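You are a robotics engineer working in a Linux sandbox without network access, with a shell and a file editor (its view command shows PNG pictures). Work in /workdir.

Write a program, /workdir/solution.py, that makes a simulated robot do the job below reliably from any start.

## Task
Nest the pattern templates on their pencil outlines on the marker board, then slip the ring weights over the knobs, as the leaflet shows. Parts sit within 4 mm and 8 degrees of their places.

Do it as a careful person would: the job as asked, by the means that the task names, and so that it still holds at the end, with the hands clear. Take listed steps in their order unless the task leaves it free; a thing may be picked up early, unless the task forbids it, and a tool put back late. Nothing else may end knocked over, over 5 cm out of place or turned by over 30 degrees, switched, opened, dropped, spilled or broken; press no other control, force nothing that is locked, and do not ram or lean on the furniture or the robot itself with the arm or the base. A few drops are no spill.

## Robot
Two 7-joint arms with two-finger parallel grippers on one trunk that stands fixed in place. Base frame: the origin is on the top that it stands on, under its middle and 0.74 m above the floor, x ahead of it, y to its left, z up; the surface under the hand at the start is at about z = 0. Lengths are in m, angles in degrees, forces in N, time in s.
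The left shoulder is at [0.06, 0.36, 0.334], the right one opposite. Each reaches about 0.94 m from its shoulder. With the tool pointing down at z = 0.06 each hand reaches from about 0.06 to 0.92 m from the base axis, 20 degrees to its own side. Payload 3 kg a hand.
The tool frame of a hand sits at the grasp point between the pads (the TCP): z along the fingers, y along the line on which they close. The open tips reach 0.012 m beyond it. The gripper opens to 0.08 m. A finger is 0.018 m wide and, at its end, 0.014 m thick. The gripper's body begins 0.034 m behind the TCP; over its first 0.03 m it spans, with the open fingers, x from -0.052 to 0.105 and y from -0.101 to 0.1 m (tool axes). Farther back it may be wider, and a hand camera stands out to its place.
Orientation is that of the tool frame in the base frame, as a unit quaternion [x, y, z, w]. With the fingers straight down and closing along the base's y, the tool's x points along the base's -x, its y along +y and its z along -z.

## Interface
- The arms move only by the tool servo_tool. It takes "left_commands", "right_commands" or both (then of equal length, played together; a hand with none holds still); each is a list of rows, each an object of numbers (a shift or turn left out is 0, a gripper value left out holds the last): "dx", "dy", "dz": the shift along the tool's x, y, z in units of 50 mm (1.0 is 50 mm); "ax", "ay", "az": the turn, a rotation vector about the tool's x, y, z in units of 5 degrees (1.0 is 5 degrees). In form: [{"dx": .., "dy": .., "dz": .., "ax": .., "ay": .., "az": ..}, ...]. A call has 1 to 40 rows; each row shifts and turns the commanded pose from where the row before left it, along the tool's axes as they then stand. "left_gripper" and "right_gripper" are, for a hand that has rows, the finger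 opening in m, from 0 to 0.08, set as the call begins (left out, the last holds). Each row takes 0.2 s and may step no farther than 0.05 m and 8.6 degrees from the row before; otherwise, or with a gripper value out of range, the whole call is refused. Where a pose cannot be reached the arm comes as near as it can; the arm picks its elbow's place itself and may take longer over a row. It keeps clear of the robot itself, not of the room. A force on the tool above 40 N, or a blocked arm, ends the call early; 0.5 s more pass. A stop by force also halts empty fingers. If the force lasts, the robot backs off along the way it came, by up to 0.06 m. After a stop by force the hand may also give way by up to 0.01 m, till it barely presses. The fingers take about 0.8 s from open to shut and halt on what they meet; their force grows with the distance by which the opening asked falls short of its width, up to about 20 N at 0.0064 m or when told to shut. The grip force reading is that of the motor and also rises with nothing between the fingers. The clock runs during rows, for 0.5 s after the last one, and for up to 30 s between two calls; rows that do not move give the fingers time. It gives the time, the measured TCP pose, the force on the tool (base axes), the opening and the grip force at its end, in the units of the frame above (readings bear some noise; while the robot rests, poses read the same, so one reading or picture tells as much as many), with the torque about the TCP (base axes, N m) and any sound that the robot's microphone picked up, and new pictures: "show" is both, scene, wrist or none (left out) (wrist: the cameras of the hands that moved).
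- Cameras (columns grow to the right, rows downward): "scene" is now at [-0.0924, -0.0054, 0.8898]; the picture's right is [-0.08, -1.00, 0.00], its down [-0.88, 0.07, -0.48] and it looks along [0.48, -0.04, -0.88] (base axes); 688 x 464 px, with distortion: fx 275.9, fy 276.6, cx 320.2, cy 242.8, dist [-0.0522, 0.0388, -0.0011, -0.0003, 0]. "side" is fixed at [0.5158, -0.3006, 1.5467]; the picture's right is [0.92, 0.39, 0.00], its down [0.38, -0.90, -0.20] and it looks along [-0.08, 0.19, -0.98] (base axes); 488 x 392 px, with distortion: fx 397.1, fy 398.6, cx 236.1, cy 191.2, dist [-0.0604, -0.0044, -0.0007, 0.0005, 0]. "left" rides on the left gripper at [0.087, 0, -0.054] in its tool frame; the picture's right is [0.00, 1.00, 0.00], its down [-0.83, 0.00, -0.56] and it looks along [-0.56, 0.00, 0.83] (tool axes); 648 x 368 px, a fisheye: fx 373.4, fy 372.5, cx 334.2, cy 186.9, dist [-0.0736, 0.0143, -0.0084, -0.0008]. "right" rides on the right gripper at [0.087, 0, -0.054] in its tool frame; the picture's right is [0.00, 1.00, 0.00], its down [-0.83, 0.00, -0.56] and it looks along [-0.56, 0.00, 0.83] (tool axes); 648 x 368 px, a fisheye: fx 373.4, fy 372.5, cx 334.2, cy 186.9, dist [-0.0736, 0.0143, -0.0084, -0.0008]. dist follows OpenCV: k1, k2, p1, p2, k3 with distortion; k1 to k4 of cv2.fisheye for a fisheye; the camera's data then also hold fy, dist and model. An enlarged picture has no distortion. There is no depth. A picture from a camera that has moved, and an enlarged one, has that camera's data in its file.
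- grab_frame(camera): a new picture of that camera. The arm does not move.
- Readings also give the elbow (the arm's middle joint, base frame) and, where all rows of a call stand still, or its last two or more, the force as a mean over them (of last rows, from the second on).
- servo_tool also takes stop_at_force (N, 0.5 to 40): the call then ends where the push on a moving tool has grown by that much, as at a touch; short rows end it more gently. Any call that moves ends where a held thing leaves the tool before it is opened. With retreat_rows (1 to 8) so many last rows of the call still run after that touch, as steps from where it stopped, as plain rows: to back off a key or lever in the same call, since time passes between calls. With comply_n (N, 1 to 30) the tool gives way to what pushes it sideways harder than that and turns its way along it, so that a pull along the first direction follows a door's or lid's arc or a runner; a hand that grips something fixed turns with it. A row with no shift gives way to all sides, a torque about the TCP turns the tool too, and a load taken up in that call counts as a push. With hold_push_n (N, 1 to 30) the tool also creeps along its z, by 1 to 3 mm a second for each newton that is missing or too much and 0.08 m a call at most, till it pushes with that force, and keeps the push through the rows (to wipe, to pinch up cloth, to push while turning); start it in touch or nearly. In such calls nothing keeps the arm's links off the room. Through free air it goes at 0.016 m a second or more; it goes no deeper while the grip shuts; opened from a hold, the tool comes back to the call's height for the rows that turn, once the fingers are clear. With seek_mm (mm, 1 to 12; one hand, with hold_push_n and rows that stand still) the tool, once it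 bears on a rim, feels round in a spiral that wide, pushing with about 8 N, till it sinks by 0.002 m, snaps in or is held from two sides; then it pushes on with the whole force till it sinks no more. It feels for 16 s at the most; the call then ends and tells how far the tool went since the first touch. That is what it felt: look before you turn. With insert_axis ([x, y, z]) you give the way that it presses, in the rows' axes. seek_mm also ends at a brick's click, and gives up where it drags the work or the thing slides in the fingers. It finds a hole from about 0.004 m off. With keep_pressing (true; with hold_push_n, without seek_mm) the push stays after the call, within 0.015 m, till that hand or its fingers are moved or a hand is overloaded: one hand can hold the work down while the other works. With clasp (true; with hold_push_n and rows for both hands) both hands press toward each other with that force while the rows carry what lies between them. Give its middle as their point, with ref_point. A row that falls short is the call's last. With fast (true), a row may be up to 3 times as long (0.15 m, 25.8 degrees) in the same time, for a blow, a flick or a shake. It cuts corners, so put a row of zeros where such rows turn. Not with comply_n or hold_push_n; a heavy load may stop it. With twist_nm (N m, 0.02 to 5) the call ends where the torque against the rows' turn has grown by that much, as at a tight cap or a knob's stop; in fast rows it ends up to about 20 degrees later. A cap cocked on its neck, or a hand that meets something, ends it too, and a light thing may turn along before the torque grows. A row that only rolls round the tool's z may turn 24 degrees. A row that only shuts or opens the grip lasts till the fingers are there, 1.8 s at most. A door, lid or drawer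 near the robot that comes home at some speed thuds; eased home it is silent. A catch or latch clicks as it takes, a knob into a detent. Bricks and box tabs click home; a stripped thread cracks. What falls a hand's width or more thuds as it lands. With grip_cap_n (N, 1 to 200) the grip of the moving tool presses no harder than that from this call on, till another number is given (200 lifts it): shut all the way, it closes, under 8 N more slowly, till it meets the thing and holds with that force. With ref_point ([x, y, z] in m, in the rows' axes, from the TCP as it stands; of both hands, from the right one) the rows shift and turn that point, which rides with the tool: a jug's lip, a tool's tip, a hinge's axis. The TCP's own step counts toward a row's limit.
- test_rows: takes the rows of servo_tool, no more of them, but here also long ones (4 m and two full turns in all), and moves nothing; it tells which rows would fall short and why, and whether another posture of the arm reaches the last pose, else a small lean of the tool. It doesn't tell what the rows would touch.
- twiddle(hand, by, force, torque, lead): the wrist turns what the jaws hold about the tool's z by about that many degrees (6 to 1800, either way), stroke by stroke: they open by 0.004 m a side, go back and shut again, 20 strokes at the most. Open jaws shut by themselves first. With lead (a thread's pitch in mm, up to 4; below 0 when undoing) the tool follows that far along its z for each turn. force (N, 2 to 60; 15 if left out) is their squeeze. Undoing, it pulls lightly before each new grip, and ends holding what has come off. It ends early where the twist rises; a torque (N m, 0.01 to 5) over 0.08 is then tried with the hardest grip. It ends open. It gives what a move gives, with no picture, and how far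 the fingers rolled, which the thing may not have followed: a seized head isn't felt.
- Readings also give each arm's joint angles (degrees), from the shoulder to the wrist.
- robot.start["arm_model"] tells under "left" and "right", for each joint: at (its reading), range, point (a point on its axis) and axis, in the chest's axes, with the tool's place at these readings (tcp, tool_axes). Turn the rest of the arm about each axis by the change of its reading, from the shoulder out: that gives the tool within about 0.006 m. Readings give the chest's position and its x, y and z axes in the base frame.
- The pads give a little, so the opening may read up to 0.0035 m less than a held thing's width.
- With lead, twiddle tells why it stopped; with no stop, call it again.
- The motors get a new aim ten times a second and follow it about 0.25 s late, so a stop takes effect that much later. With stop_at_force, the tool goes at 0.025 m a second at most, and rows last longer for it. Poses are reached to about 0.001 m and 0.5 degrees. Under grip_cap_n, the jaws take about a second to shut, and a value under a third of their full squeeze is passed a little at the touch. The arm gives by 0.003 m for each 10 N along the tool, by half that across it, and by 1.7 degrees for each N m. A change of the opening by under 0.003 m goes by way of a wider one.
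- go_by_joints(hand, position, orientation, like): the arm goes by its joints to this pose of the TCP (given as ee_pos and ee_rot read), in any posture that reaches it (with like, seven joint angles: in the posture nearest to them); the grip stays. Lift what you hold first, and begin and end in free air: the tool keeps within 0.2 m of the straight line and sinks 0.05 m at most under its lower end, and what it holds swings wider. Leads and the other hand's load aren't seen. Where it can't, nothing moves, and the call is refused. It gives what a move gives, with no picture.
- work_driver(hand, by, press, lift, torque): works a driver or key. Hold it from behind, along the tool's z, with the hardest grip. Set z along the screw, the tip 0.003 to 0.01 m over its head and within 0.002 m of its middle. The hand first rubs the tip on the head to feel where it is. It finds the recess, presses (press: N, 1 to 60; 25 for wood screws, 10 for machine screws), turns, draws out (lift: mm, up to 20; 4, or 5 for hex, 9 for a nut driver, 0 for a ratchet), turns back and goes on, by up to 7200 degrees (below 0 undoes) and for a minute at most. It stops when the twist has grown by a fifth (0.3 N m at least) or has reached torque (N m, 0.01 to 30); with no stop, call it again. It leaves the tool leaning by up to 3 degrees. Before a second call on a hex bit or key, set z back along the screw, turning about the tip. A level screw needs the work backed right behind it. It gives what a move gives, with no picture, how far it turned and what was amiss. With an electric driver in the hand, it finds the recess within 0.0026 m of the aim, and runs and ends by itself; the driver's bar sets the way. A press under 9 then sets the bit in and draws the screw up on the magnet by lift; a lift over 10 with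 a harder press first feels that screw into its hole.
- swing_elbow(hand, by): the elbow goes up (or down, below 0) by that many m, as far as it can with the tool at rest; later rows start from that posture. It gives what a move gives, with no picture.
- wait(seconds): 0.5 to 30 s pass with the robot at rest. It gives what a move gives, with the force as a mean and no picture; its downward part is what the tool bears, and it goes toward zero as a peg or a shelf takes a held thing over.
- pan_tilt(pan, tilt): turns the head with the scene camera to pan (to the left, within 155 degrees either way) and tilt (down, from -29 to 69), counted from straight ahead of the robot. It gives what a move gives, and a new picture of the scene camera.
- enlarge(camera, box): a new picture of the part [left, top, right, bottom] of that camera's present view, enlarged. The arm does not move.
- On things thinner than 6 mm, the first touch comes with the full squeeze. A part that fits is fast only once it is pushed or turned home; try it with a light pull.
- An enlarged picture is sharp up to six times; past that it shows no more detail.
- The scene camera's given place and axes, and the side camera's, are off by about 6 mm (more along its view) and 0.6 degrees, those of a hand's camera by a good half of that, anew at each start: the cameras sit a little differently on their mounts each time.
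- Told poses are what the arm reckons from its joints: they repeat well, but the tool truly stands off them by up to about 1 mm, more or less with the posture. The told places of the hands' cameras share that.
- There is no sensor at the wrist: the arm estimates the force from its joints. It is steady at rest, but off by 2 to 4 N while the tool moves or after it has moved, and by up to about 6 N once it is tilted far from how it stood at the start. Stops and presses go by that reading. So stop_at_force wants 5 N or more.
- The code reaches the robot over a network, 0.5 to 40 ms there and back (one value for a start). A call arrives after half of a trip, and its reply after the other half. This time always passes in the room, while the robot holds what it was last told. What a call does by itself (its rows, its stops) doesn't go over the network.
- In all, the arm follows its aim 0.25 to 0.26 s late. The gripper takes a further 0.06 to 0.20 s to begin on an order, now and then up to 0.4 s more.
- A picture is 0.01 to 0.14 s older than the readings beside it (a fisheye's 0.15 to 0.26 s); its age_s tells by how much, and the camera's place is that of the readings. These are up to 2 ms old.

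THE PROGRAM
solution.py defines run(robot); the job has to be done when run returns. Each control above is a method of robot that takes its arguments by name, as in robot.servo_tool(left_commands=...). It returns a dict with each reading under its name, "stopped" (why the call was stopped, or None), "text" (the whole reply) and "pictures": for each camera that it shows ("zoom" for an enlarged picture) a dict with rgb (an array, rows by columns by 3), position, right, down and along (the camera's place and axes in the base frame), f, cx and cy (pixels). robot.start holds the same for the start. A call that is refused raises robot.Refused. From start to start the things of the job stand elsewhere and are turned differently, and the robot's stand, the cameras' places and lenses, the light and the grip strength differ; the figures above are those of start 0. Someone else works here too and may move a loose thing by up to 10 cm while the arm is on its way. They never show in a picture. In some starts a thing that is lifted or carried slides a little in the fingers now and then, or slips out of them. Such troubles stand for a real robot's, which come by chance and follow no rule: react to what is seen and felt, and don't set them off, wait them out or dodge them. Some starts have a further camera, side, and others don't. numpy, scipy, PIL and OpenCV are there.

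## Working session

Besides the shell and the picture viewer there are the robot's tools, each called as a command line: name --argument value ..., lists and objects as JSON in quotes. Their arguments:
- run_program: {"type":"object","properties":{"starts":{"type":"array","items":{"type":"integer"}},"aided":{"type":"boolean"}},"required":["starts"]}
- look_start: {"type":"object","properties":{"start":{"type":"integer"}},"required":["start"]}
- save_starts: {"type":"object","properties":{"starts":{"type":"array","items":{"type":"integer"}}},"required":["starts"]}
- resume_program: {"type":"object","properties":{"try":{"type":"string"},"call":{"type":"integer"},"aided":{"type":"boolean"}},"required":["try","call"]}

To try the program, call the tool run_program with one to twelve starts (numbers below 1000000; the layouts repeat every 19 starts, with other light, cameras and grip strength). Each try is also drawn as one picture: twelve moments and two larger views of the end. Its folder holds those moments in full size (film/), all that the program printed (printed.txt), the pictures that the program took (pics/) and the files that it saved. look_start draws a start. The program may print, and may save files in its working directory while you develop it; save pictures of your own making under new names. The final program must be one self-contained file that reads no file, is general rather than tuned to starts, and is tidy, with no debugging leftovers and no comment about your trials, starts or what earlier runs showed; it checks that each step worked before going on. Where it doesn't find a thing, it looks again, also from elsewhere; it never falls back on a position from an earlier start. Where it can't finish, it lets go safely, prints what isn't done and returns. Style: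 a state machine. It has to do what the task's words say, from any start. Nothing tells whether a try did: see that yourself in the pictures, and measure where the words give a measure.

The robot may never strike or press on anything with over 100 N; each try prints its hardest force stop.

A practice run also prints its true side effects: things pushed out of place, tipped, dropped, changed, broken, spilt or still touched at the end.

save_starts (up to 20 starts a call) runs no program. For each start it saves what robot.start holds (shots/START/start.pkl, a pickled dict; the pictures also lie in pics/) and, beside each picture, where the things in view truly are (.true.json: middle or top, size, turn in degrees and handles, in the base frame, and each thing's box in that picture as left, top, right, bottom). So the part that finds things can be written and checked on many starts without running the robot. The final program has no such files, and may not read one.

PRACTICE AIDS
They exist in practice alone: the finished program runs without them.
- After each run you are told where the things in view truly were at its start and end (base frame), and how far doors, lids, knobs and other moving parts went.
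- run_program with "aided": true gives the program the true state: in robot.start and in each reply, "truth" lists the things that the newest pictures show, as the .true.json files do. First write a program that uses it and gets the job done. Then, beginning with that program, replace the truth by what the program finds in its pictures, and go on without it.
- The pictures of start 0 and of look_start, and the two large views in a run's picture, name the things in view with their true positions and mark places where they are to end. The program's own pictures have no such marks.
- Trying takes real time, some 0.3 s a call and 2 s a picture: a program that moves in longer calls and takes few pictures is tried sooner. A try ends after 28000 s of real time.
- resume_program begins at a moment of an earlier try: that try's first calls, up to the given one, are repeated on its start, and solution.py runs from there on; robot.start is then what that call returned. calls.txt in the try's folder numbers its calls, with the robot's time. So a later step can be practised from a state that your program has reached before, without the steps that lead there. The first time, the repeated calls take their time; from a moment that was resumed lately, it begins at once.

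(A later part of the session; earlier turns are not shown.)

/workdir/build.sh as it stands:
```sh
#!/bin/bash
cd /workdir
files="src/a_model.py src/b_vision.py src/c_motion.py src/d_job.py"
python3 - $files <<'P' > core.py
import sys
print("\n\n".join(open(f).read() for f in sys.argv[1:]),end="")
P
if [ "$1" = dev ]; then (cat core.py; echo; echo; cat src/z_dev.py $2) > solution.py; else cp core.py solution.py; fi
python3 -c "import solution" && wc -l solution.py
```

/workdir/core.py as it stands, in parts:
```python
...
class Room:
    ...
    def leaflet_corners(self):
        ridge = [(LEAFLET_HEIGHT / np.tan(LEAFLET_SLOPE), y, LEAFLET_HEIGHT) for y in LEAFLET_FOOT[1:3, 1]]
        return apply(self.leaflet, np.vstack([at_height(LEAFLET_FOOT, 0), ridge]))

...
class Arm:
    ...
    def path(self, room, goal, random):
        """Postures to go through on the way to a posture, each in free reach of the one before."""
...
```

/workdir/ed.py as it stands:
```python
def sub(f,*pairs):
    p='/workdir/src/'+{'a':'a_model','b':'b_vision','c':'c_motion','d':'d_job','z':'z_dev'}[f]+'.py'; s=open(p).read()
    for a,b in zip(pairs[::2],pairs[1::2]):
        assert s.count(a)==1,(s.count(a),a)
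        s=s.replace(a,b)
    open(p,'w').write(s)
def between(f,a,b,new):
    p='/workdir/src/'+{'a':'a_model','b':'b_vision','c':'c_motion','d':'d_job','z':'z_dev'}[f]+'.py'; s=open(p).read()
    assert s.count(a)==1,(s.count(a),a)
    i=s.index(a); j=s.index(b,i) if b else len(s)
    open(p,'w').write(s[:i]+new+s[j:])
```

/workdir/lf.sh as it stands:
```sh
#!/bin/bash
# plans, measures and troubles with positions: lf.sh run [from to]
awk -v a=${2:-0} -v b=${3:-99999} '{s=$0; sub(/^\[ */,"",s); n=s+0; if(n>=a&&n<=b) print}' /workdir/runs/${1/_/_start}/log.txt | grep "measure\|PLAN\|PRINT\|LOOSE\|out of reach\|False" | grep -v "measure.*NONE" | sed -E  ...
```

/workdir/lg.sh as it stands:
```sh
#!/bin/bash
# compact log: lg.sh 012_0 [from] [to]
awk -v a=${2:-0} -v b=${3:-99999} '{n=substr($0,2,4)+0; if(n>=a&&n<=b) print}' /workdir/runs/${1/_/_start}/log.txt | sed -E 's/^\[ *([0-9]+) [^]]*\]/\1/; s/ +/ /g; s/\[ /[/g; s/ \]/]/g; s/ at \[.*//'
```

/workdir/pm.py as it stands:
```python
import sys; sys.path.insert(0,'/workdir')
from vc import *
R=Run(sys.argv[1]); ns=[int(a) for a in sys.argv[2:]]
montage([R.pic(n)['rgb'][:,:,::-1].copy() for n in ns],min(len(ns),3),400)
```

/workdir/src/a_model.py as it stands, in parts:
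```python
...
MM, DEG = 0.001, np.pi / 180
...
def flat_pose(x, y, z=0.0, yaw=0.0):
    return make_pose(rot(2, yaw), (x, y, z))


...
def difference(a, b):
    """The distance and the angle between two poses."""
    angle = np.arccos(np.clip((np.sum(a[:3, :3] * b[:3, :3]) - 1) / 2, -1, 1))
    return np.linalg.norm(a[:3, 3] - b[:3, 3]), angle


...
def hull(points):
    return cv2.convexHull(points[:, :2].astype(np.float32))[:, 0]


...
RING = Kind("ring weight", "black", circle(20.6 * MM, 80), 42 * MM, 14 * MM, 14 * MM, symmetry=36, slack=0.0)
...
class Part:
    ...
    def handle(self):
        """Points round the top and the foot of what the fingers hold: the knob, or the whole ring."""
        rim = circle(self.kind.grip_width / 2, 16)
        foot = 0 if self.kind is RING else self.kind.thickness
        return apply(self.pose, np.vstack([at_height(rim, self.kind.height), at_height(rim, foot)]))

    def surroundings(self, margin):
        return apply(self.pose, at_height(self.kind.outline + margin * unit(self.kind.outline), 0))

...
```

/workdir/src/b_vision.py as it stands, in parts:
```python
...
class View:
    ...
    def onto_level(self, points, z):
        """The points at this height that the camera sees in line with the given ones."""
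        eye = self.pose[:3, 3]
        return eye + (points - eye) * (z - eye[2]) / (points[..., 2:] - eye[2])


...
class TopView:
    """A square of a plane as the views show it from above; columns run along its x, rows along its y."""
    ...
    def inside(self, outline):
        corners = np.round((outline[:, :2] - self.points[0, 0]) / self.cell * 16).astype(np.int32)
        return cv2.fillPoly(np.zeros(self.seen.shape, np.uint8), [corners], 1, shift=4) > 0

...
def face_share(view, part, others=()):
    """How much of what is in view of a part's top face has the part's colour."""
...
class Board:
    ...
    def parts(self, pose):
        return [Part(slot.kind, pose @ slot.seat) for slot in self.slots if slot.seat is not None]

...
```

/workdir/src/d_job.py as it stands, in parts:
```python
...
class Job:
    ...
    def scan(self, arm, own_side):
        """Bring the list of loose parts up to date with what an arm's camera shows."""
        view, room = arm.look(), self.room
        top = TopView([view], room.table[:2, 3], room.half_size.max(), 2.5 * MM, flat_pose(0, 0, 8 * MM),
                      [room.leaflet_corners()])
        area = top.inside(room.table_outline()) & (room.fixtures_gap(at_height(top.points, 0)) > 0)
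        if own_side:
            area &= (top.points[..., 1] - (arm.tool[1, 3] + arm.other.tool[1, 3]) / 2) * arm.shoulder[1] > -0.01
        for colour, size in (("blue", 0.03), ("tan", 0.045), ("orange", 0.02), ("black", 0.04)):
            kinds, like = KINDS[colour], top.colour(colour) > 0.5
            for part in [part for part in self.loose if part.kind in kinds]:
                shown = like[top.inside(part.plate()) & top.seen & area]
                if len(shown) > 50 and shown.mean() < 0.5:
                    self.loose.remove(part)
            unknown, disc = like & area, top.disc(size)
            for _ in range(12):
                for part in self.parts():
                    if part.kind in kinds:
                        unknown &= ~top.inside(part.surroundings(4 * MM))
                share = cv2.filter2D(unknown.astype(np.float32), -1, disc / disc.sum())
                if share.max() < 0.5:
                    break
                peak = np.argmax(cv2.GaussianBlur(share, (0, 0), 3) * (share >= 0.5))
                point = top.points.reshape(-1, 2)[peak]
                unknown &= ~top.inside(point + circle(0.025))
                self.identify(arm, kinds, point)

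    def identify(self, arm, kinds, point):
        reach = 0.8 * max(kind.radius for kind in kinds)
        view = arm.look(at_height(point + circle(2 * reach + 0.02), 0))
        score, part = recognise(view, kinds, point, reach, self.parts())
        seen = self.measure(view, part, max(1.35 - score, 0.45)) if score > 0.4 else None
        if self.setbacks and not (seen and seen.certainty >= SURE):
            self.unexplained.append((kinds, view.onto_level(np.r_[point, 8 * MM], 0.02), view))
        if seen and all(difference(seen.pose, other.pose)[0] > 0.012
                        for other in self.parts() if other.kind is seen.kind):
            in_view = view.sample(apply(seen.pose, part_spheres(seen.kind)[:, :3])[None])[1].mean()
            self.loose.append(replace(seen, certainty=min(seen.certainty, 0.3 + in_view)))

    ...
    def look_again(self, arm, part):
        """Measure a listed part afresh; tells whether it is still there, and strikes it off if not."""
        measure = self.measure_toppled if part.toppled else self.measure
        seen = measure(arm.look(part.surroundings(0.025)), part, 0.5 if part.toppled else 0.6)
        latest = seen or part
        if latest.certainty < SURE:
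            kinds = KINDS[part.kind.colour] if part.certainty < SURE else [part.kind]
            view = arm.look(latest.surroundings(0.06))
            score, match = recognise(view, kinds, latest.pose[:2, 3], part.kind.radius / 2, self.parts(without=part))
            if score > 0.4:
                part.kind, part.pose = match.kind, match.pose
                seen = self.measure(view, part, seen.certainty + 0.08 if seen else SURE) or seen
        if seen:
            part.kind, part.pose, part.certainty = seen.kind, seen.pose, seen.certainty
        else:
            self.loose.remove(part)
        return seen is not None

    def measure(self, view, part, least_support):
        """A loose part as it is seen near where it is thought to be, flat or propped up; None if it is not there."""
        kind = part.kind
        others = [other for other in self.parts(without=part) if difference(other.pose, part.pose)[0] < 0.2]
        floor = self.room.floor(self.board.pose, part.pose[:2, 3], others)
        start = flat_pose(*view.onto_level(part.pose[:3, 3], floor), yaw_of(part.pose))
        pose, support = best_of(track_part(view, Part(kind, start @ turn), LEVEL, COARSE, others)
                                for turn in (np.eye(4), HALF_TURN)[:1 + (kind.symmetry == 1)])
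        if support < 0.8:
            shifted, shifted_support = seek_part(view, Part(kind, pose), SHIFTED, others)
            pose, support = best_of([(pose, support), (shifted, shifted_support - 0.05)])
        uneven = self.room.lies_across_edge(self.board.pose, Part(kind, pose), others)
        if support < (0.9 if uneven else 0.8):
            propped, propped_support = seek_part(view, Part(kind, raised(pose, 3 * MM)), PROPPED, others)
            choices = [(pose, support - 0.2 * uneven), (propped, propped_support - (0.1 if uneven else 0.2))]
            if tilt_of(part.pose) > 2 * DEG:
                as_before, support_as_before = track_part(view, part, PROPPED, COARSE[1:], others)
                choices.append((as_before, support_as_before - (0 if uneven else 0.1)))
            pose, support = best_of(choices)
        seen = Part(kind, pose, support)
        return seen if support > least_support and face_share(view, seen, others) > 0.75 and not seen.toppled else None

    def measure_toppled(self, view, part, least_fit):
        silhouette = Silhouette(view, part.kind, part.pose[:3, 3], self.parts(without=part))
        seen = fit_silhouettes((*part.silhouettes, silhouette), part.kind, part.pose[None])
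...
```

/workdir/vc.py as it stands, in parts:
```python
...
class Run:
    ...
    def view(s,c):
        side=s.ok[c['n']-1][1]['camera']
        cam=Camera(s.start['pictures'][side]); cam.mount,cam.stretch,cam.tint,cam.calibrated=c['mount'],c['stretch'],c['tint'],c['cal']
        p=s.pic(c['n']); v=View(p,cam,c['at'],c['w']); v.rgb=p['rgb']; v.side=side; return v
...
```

```bash
cd /workdir && for r in 029_8 029_14; do echo == $r; ./lf.sh $r | grep -v "measure v[0-9]* \(pocket\|ring\|cuff\|zip\|placket\|sleeve\)" | grep -v LOOSE | awk '/PRACTICE/{f=1} f' | sed -E 's/ (slot|SPARE) \[.*/ \1/; s/ gusset//g; s/measure //' | head -${n:-62}; n=28; done
```

```text
== 029_8
145 PRINT CARRY: PRACTICE laid vent down at [0.3 -0.4]
179 PLAN vent right cost 4.1 lean 22 from [207.7 -592.8 0.] to [307.2 39.6] slot
184 v184 vent [0.92, 0.0] face 1.0 c 0.9 at [207.7 -594.2 -0.] [-0. -0. -134.3]
274 v274 vent [0.97, 0.2] face 1.0 c 0.9 at [310.6 33.9 13.] [-0. 0. 90.4]
285 PRINT SEARCH: no vent is to be seen
309 SIL [309] vent [0.6] [381.5 -426.0 7.5] tilt 106 head -65
312 SIL [309, 312] vent [0.68, 0.5] [380.8 -426.6 16.9] tilt 106 head -63
373 v373 vent [0.92, 0.1] face 1.0 c 0.9 at [178.2 -187.2 0.] [-0. 0. -91.3]
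379 SIL [330] diamond [0.9] [381.0 -436.6 11.8] tilt 126 head -58
384 SIL [330, 384] diamond [0.96, 0.4] [383.4 -427.9 23.8] tilt 109 head -64
384 SIL [332] diamond [0.8] [254.2 333.8 20.9] tilt 97 head -151
389 SIL [332, 389] diamond [0.9, 0.3] [256.8 329.2 23.3] tilt 92 head -145
389 SIL [334] diamond [0.6] [447.5 -363.6 22.1] tilt 133 head 111
394 SIL [334, 394] diamond [0.59, 0.3] [445.1 -370.4 15.0] tilt 123 head 102
394 SIL [336] diamond [0.4] [265.5 -32.8 22.8] tilt 97 head -97
394 SIL [345] diamond [0.8] [435.6 -355.0 13.0] tilt 130 head 113
397 SIL [345, 397] diamond [0.49, 0.3] [458.1 -352.3 23.7] tilt 92 head 24
397 SIL [375] diamond [0.0] [396.3 -430.5 21.5] tilt 120 head -34
397 SIL [377] diamond [0.4] [296.9 328.2 20.0] tilt 103 head -36
397 PLAN vent right cost 0.8 lean 47 from [178.2 -187.2 0.] to [311.6 -214.0] slot
401 PRINT APPROACH: the vent is not where it was
425 v425 diamond [1.0] face 1.0 c 1.0 at [178.0 -195.8 0.] [0. -0. -2.9]
474 v474 vent [0.66, 0.1] face 1.0 c 0.6 at [187.1 -191.0 0.0] [0. 0. 42.4]
478 SIL [439] vent [0.8] [362.0 -423.5 12.7] tilt 128 head -151
478 SIL [439] diamond [0.6] [363.2 -414.7 12.9] tilt 118 head 171
483 SIL [439, 483] vent [0.78, 0.5] [378.3 -427.1 17.1] tilt 109 head -62
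483 SIL [439, 483] diamond [0.47, 0.5] [378.6 -426.4 14.5] tilt 109 head -62
486 SIL [439, 483, 486] vent [0.77, 0.57, 0.5] [378.1 -427.6 17.7] tilt 108 head -64
486 SIL [439, 483, 486] diamond [0.44, 0.51, 0.4] [379.3 -426.1 13.0] tilt 107 head -65
486 SIL [441] diamond [0.4] [452.7 -347. 21.3] tilt 108 head 157
486 SIL [450] diamond [0.8] [438.5 -353.0 16.7] tilt 139 head 134
489 SIL [450, 489] diamond [0.49, 0.3] [456.3 -351.3 19.9] tilt 104 head 68
489 SIL [474] diamond [0.9] [186.5 -189.4 21.7] tilt 90 head -85
492 SIL [474, 492] diamond [0.9, 0.4] [175.0 -199.9 10.9] tilt 114 head -132
492 SIL [476] diamond [0.0] [396.9 -426.8 21.5] tilt 120 head -34
497 v497 diamond [1.0] face 1.0 c 1.0 at [174.9 -196.7 0.] [0. 0. -3.0]
497 PLAN vent right cost 8.2 lean 84 from [371.9 -414.7 22.2] to [410.8 -509.7] SPARE
501 SIL [439, 483, 486, 501] vent [0.69, 0.57, 0.62, 0.7] [379.6 -426.5 16.6] tilt 108 head -64
501 PLAN cuff right cost 4.8 lean 47 from [369.6 -371.6 6.] to [586.1 292.4] SPARE
518 PLAN vent right cost 4.3 lean -76 from [373.3 -413.7 21.2] to [424.8 -530.6] SPARE
527 SIL [439, 483, 486, 527] vent [0.77, 0.54, 0.6, 0.0] [378.1 -427.7 16.0] tilt 108 head -63
527 PRINT APPROACH: the vent is not where it was
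583 v583 vent [0.96, 0.1] face 1.0 c 0.9 at [308.5 36.8 12.8] [0. -0. 90.9]
638 v638 vent [0.8, 0.1] face 1.0 c 0.8 at [314.3 31.7 13.7] [-0.9 2.2 88.5]
640 SIL [581] vent [0.7] [552.3 331.3 13.2] tilt 111 head 149
645 SIL [581, 645] vent [0.72, 0.4] [552.4 334.3 11.7] tilt 110 head 148
645 SIL [592] vent [0.9] [553.9 341.7 9.6] tilt 103 head 150
648 SIL [592, 648] vent [0.91, 0.8] [552.4 333.0 17.5] tilt 101 head 149
651 SIL [592, 648, 651] vent [0.79, 0.8, 0.5] [550.6 333.7 12.6] tilt 111 head 144
651 SIL [594] vent [0.5] [461.8 -328.1 19.7] tilt 120 head 29
651 SIL [608] vent [0.7] [549.4 338.1 6.3] tilt 106 head 151
654 SIL [608, 654] vent [0.69, 0.7] [548.8 336.7 7.3] tilt 104 head 144
657 SIL [608, 654, 657] vent [0.66, 0.76, 0.5] [548.7 334.1 11.1] tilt 106 head 148
660 v660 vent [0.93, 0.1] face 1.0 c 0.9 at [308.0 37.6 12.8] [-0. 0. 91.5]
660 PLAN vent left cost 10.0 lean 90 from [560.9 326.4 15.2] to [433.5 320.1] SPARE
664 SIL [608, 654, 657, 664] vent [0.65, 0.75, 0.55, 0.6] [549.2 334.0 12.1] tilt 108 head 147
671 PRINT CARRY: PRACTICE laid vent down at [0.4 0.1]
697 PLAN vent right cost 2.1 lean 0 from [308.0 37.6 12.8] to [361.2 132.8] SPARE
702 v702 vent [0.7, 0.0] face 1.0 c 0.7 at [304.4 40.4 10.6] [1.6 -0.8 90.7]
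716 SEAT vent [0.0, 0.0] face -1.0 False
716 PRINT INSPECT: the vent is out of its place
741 v741 vent [0.95, 0.0] face 1.0 c 0.9 at [362.8 133.2 6.] [0. 0. 81.4]
== 029_14
183 PRINT CARRY: PRACTICE laid vent down at [0.2 -0.2]
214 PLAN vent right cost 12.4 lean 57 from [171.3 -300.7 0.] to [453.3 -487.7] SPARE
218 v218 vent [1.0, 0.0] face 1.0 c 1.0 at [169.9 -298.0 0.] [-0. 0. 23.7]
226 PLAN vent right cost 0.8 lean 0 from [453.3 -487.7 6.] to [310.2 32.7] slot
231 v231 vent [0.93, 0.0] face 1.0 c 0.9 at [454.8 -488.8 6.] [0. -0. -59.9]
338 PRINT SEARCH: no vent is to be seen
362 SIL [362] vent [0.8] [184.8 -265.4 15.6] tilt 99 head 24
366 SIL [362, 366] vent [0.87, 0.8] [181.8 -260.2 4.7] tilt 99 head 23
369 SIL [362, 366, 369] vent [0.82, 0.86, 0.8] [182.2 -260.4 5.8] tilt 98 head 25
369 PLAN cuff right cost 0.3 lean 53 from [368.7 -372.7 6.] to [361.6 -427.6] SPARE
382 PRINT CHOOSE: no grip for the vent is clear
422 v422 vent [0.51, 0.1] face 1.0 c 0.6 at [164.0 -269.8 -0.5] [-0.0 -12.1 23.8]
424 SIL [422] vent [0.8] [188.3 -259.5 12.9] tilt 102 head 18
427 SIL [422, 427] vent [0.81, 0.8] [181.7 -260.5 7.3] tilt 99 head 23
430 SIL [422, 427, 430] vent [0.79, 0.83, 0.8] [181.8 -260.6 6.0] tilt 100 head 24
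430 PRINT CHOOSE: no grip for the vent is clear
481 v481 vent [0.63, 0.0] face 1.0 c 0.6 at [162.9 -280.5 0.] [-0. 0. 157.3]
481 SIL [471] zip guard [0.4] [581.1 -374.0 11.8] tilt 134 head 24
481 SIL [481] vent [0.8] [186.0 -259.3 9.5] tilt 100 head 25
484 SIL [481, 484] vent [0.83, 0.7] [182.7 -261.8 7.4] tilt 101 head 24
487 SIL [481, 484, 487] vent [0.75, 0.83, 0.8] [181.9 -260.7 7.0] tilt 100 head 25
487 PRINT CHOOSE: no grip for the vent is clear
516 SIL [516] vent [0.8] [183.7 -263.5 10.7] tilt 99 head 22
520 SIL [516, 520] vent [0.85, 0.8] [182.3 -260.7 5.] tilt 100 head 22
523 SIL [516, 520, 523] vent [0.79, 0.86, 0.8] [181.8 -260.5 6.6] tilt 99 head 22
523 PRINT CHOOSE: no grip for the vent is clear
649 v649 vent [0.0, 0.0] face 1.0 c 0.9 at [307.6 32.4 8.8] [-0. 0.0 91.7]
660 PRINT SEARCH: no vent is to be seen
```

```bash
cd /workdir && cat > /tmp/e.py <<'E'
import sys; sys.path.insert(0,'/workdir')
from ed import *
sub('d','''        top = TopView([view], room.table[:2, 3], room.half_size.max(), 2.5 * MM, flat_pose(0, 0, 8 * MM),
                      [room.leaflet_corners()])
''','''        level = 8 * MM
        top = TopView([view], room.table[:2, 3], room.half_size.max(), 2.5 * MM, flat_pose(0, 0, level),
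                      [room.leaflet_corners()])
''',
'''                    if part.kind in kinds:
                        unknown &= ~top.inside(part.surroundings(4 * MM))
''','''                    if part.kind in kinds:
                        unknown &= ~top.inside(part.surroundings(4 * MM))
                    if colour == "orange" and part.kind is not RING:
                        unknown &= ~top.inside(hull(view.onto_level(part.handle(), level)))
''',
'''        if seen and all(difference(seen.pose, other.pose)[0] > 0.012
                        for other in self.parts() if other.kind is seen.kind):
''','''        if seen:
''',
'''        seen = Part(kind, pose, support)
        return seen if support > least_support and face_share(view, seen, others) > 0.75 and not seen.toppled else None
''','''        seen = Part(kind, pose, support)
        if seen.toppled or any(other.kind is kind and difference(other.pose, pose)[0] < 0.012 for other in others):
            return None
        return seen if support > least_support and face_share(view, seen, others) > 0.75 else None
''')
E
python3 /tmp/e.py; grep -n "def hull" -A4 src/a_model.py; ./build.sh dev; for r in 029_20017 029_5; do echo == $r; ./lf.sh $r | grep -B2 "not where it was" | sed -E 's/ (slot|SPARE) \[.*/ \1/; s/ gusset//g; s/measure //' ; done
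```

```text
103:def hull(points):
104-    return cv2.convexHull(points[:, :2].astype(np.float32))[:, 0]
105-
106-
107-def border_points(outline, spacing):
2135 solution.py
== 029_20017
164 LOOSE 13 ['cuff', 'diam', 'plac', 'pock', 'pock', 'ring', 'ring', 'ring', 'ring', 'ring', 'slee', 'vent', 'zip ']
175 PLAN vent right cost 3.3 lean 22 from [207.8 -633.4 0.] to [289.8 37.4] slot
180 PRINT APPROACH: the vent is not where it was
--
288 v288 vent [0.48, 0.2] face 1.0 c 0.8 at [291.6 -46.3 15.1] [19.8 16.9 149.2]
292 PLAN vent right cost 0.3 lean 53 from [291.6 -46.3 15.1] to [289.5 -216.7] slot
296 PRINT APPROACH: the vent is not where it was
--
338 v338 vent [0.62, 0.0] face 1.0 c 0.8 at [289.8 -39.4 13.3] [-11.4 -29.2 105.2]
342 PLAN vent left cost 4.2 lean 53 from [289.8 -39.4 13.3] to [424.8 260.] SPARE
348 PRINT APPROACH: the vent is not where it was
--
475 SIL [469] pocket flap [0.3] [376.9 43.4 25.8] tilt 155 head -122
475 PLAN vent left cost 5.8 lean -12 from [295.5 -116.7 7.1] to [437.1 226.3] SPARE
481 PRINT APPROACH: the vent is not where it was
== 029_5
546 SIL [529, 546] diamond [0.88, 0.2] [369.7 76.4 25.2] tilt 106 head -26
548 PLAN vent right cost -0.8 lean 53 from [361.4 73.1 8.8] to [273.8 34.1] slot
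552 PRINT APPROACH: the vent is not where it was
--
669 SIL [604, 655, 658, 669] vent [0.84, 0.87, 0.84, 0.8] [369.0 80.6 16.5] tilt 106 head -36
681 PLAN vent right cost 2.5 lean 32 from [352.6 95.0 9.2] to [273.8 34.2] slot
696 PRINT APPROACH: the vent is not where it was
```

```bash
cd /workdir && ./lg.sh 029_20017 | awk '{s=$0; sub(/^\[ */,"",s); n=s+0; if(n>=175&&n<=180) print}' | cut -c1-220; python3 pm.py 029_20017 180
```

```text
175 board v175 sup 0.91 d [0.35 0.32 -0.62] [-0.03 0.14 0.12]
175 SEAT pocket flap [0.95, 0.95] face 1.00 [0.34 0.37 0.] [0. -0. 0.45] misfit 0.97
175 SEAT pocket flap [1.0, 1.0] face 1.00 [-0.14 -0.04 0.] [0. 0. -0.17] misfit 0.28
175 CHOOSE
175 PLAN vent gusset right cost 3.34 lean 22 from [207.8 -633.42 0.] to [289.88 37.49] slot [-36. 2. -24. 165. -59. 25. -34.]
175 APPROACH
177 go right [424.19 -316.63 203.66] [15. -5. -0. 143. -17. 68. -24.] dq 4.9
178 go right [207.8 -633.42 74.44] [-36. 2. -24. 165. -59. 25. -34.] dq 17.0
180 SEEK v180 sup -0.01 d [20.73 -14.11 0.] [-0. -0.01 12.2]
180 SEEK v180 sup -0.01 d [25.14 -7.55 9.] [-0.53 6.75 -7.54]
180 measure v180 vent gusset [0.0, 0.0] face -1.00 NONE
180 PRINT APPROACH: the vent gusset is not where it was
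180 RECOVER
```

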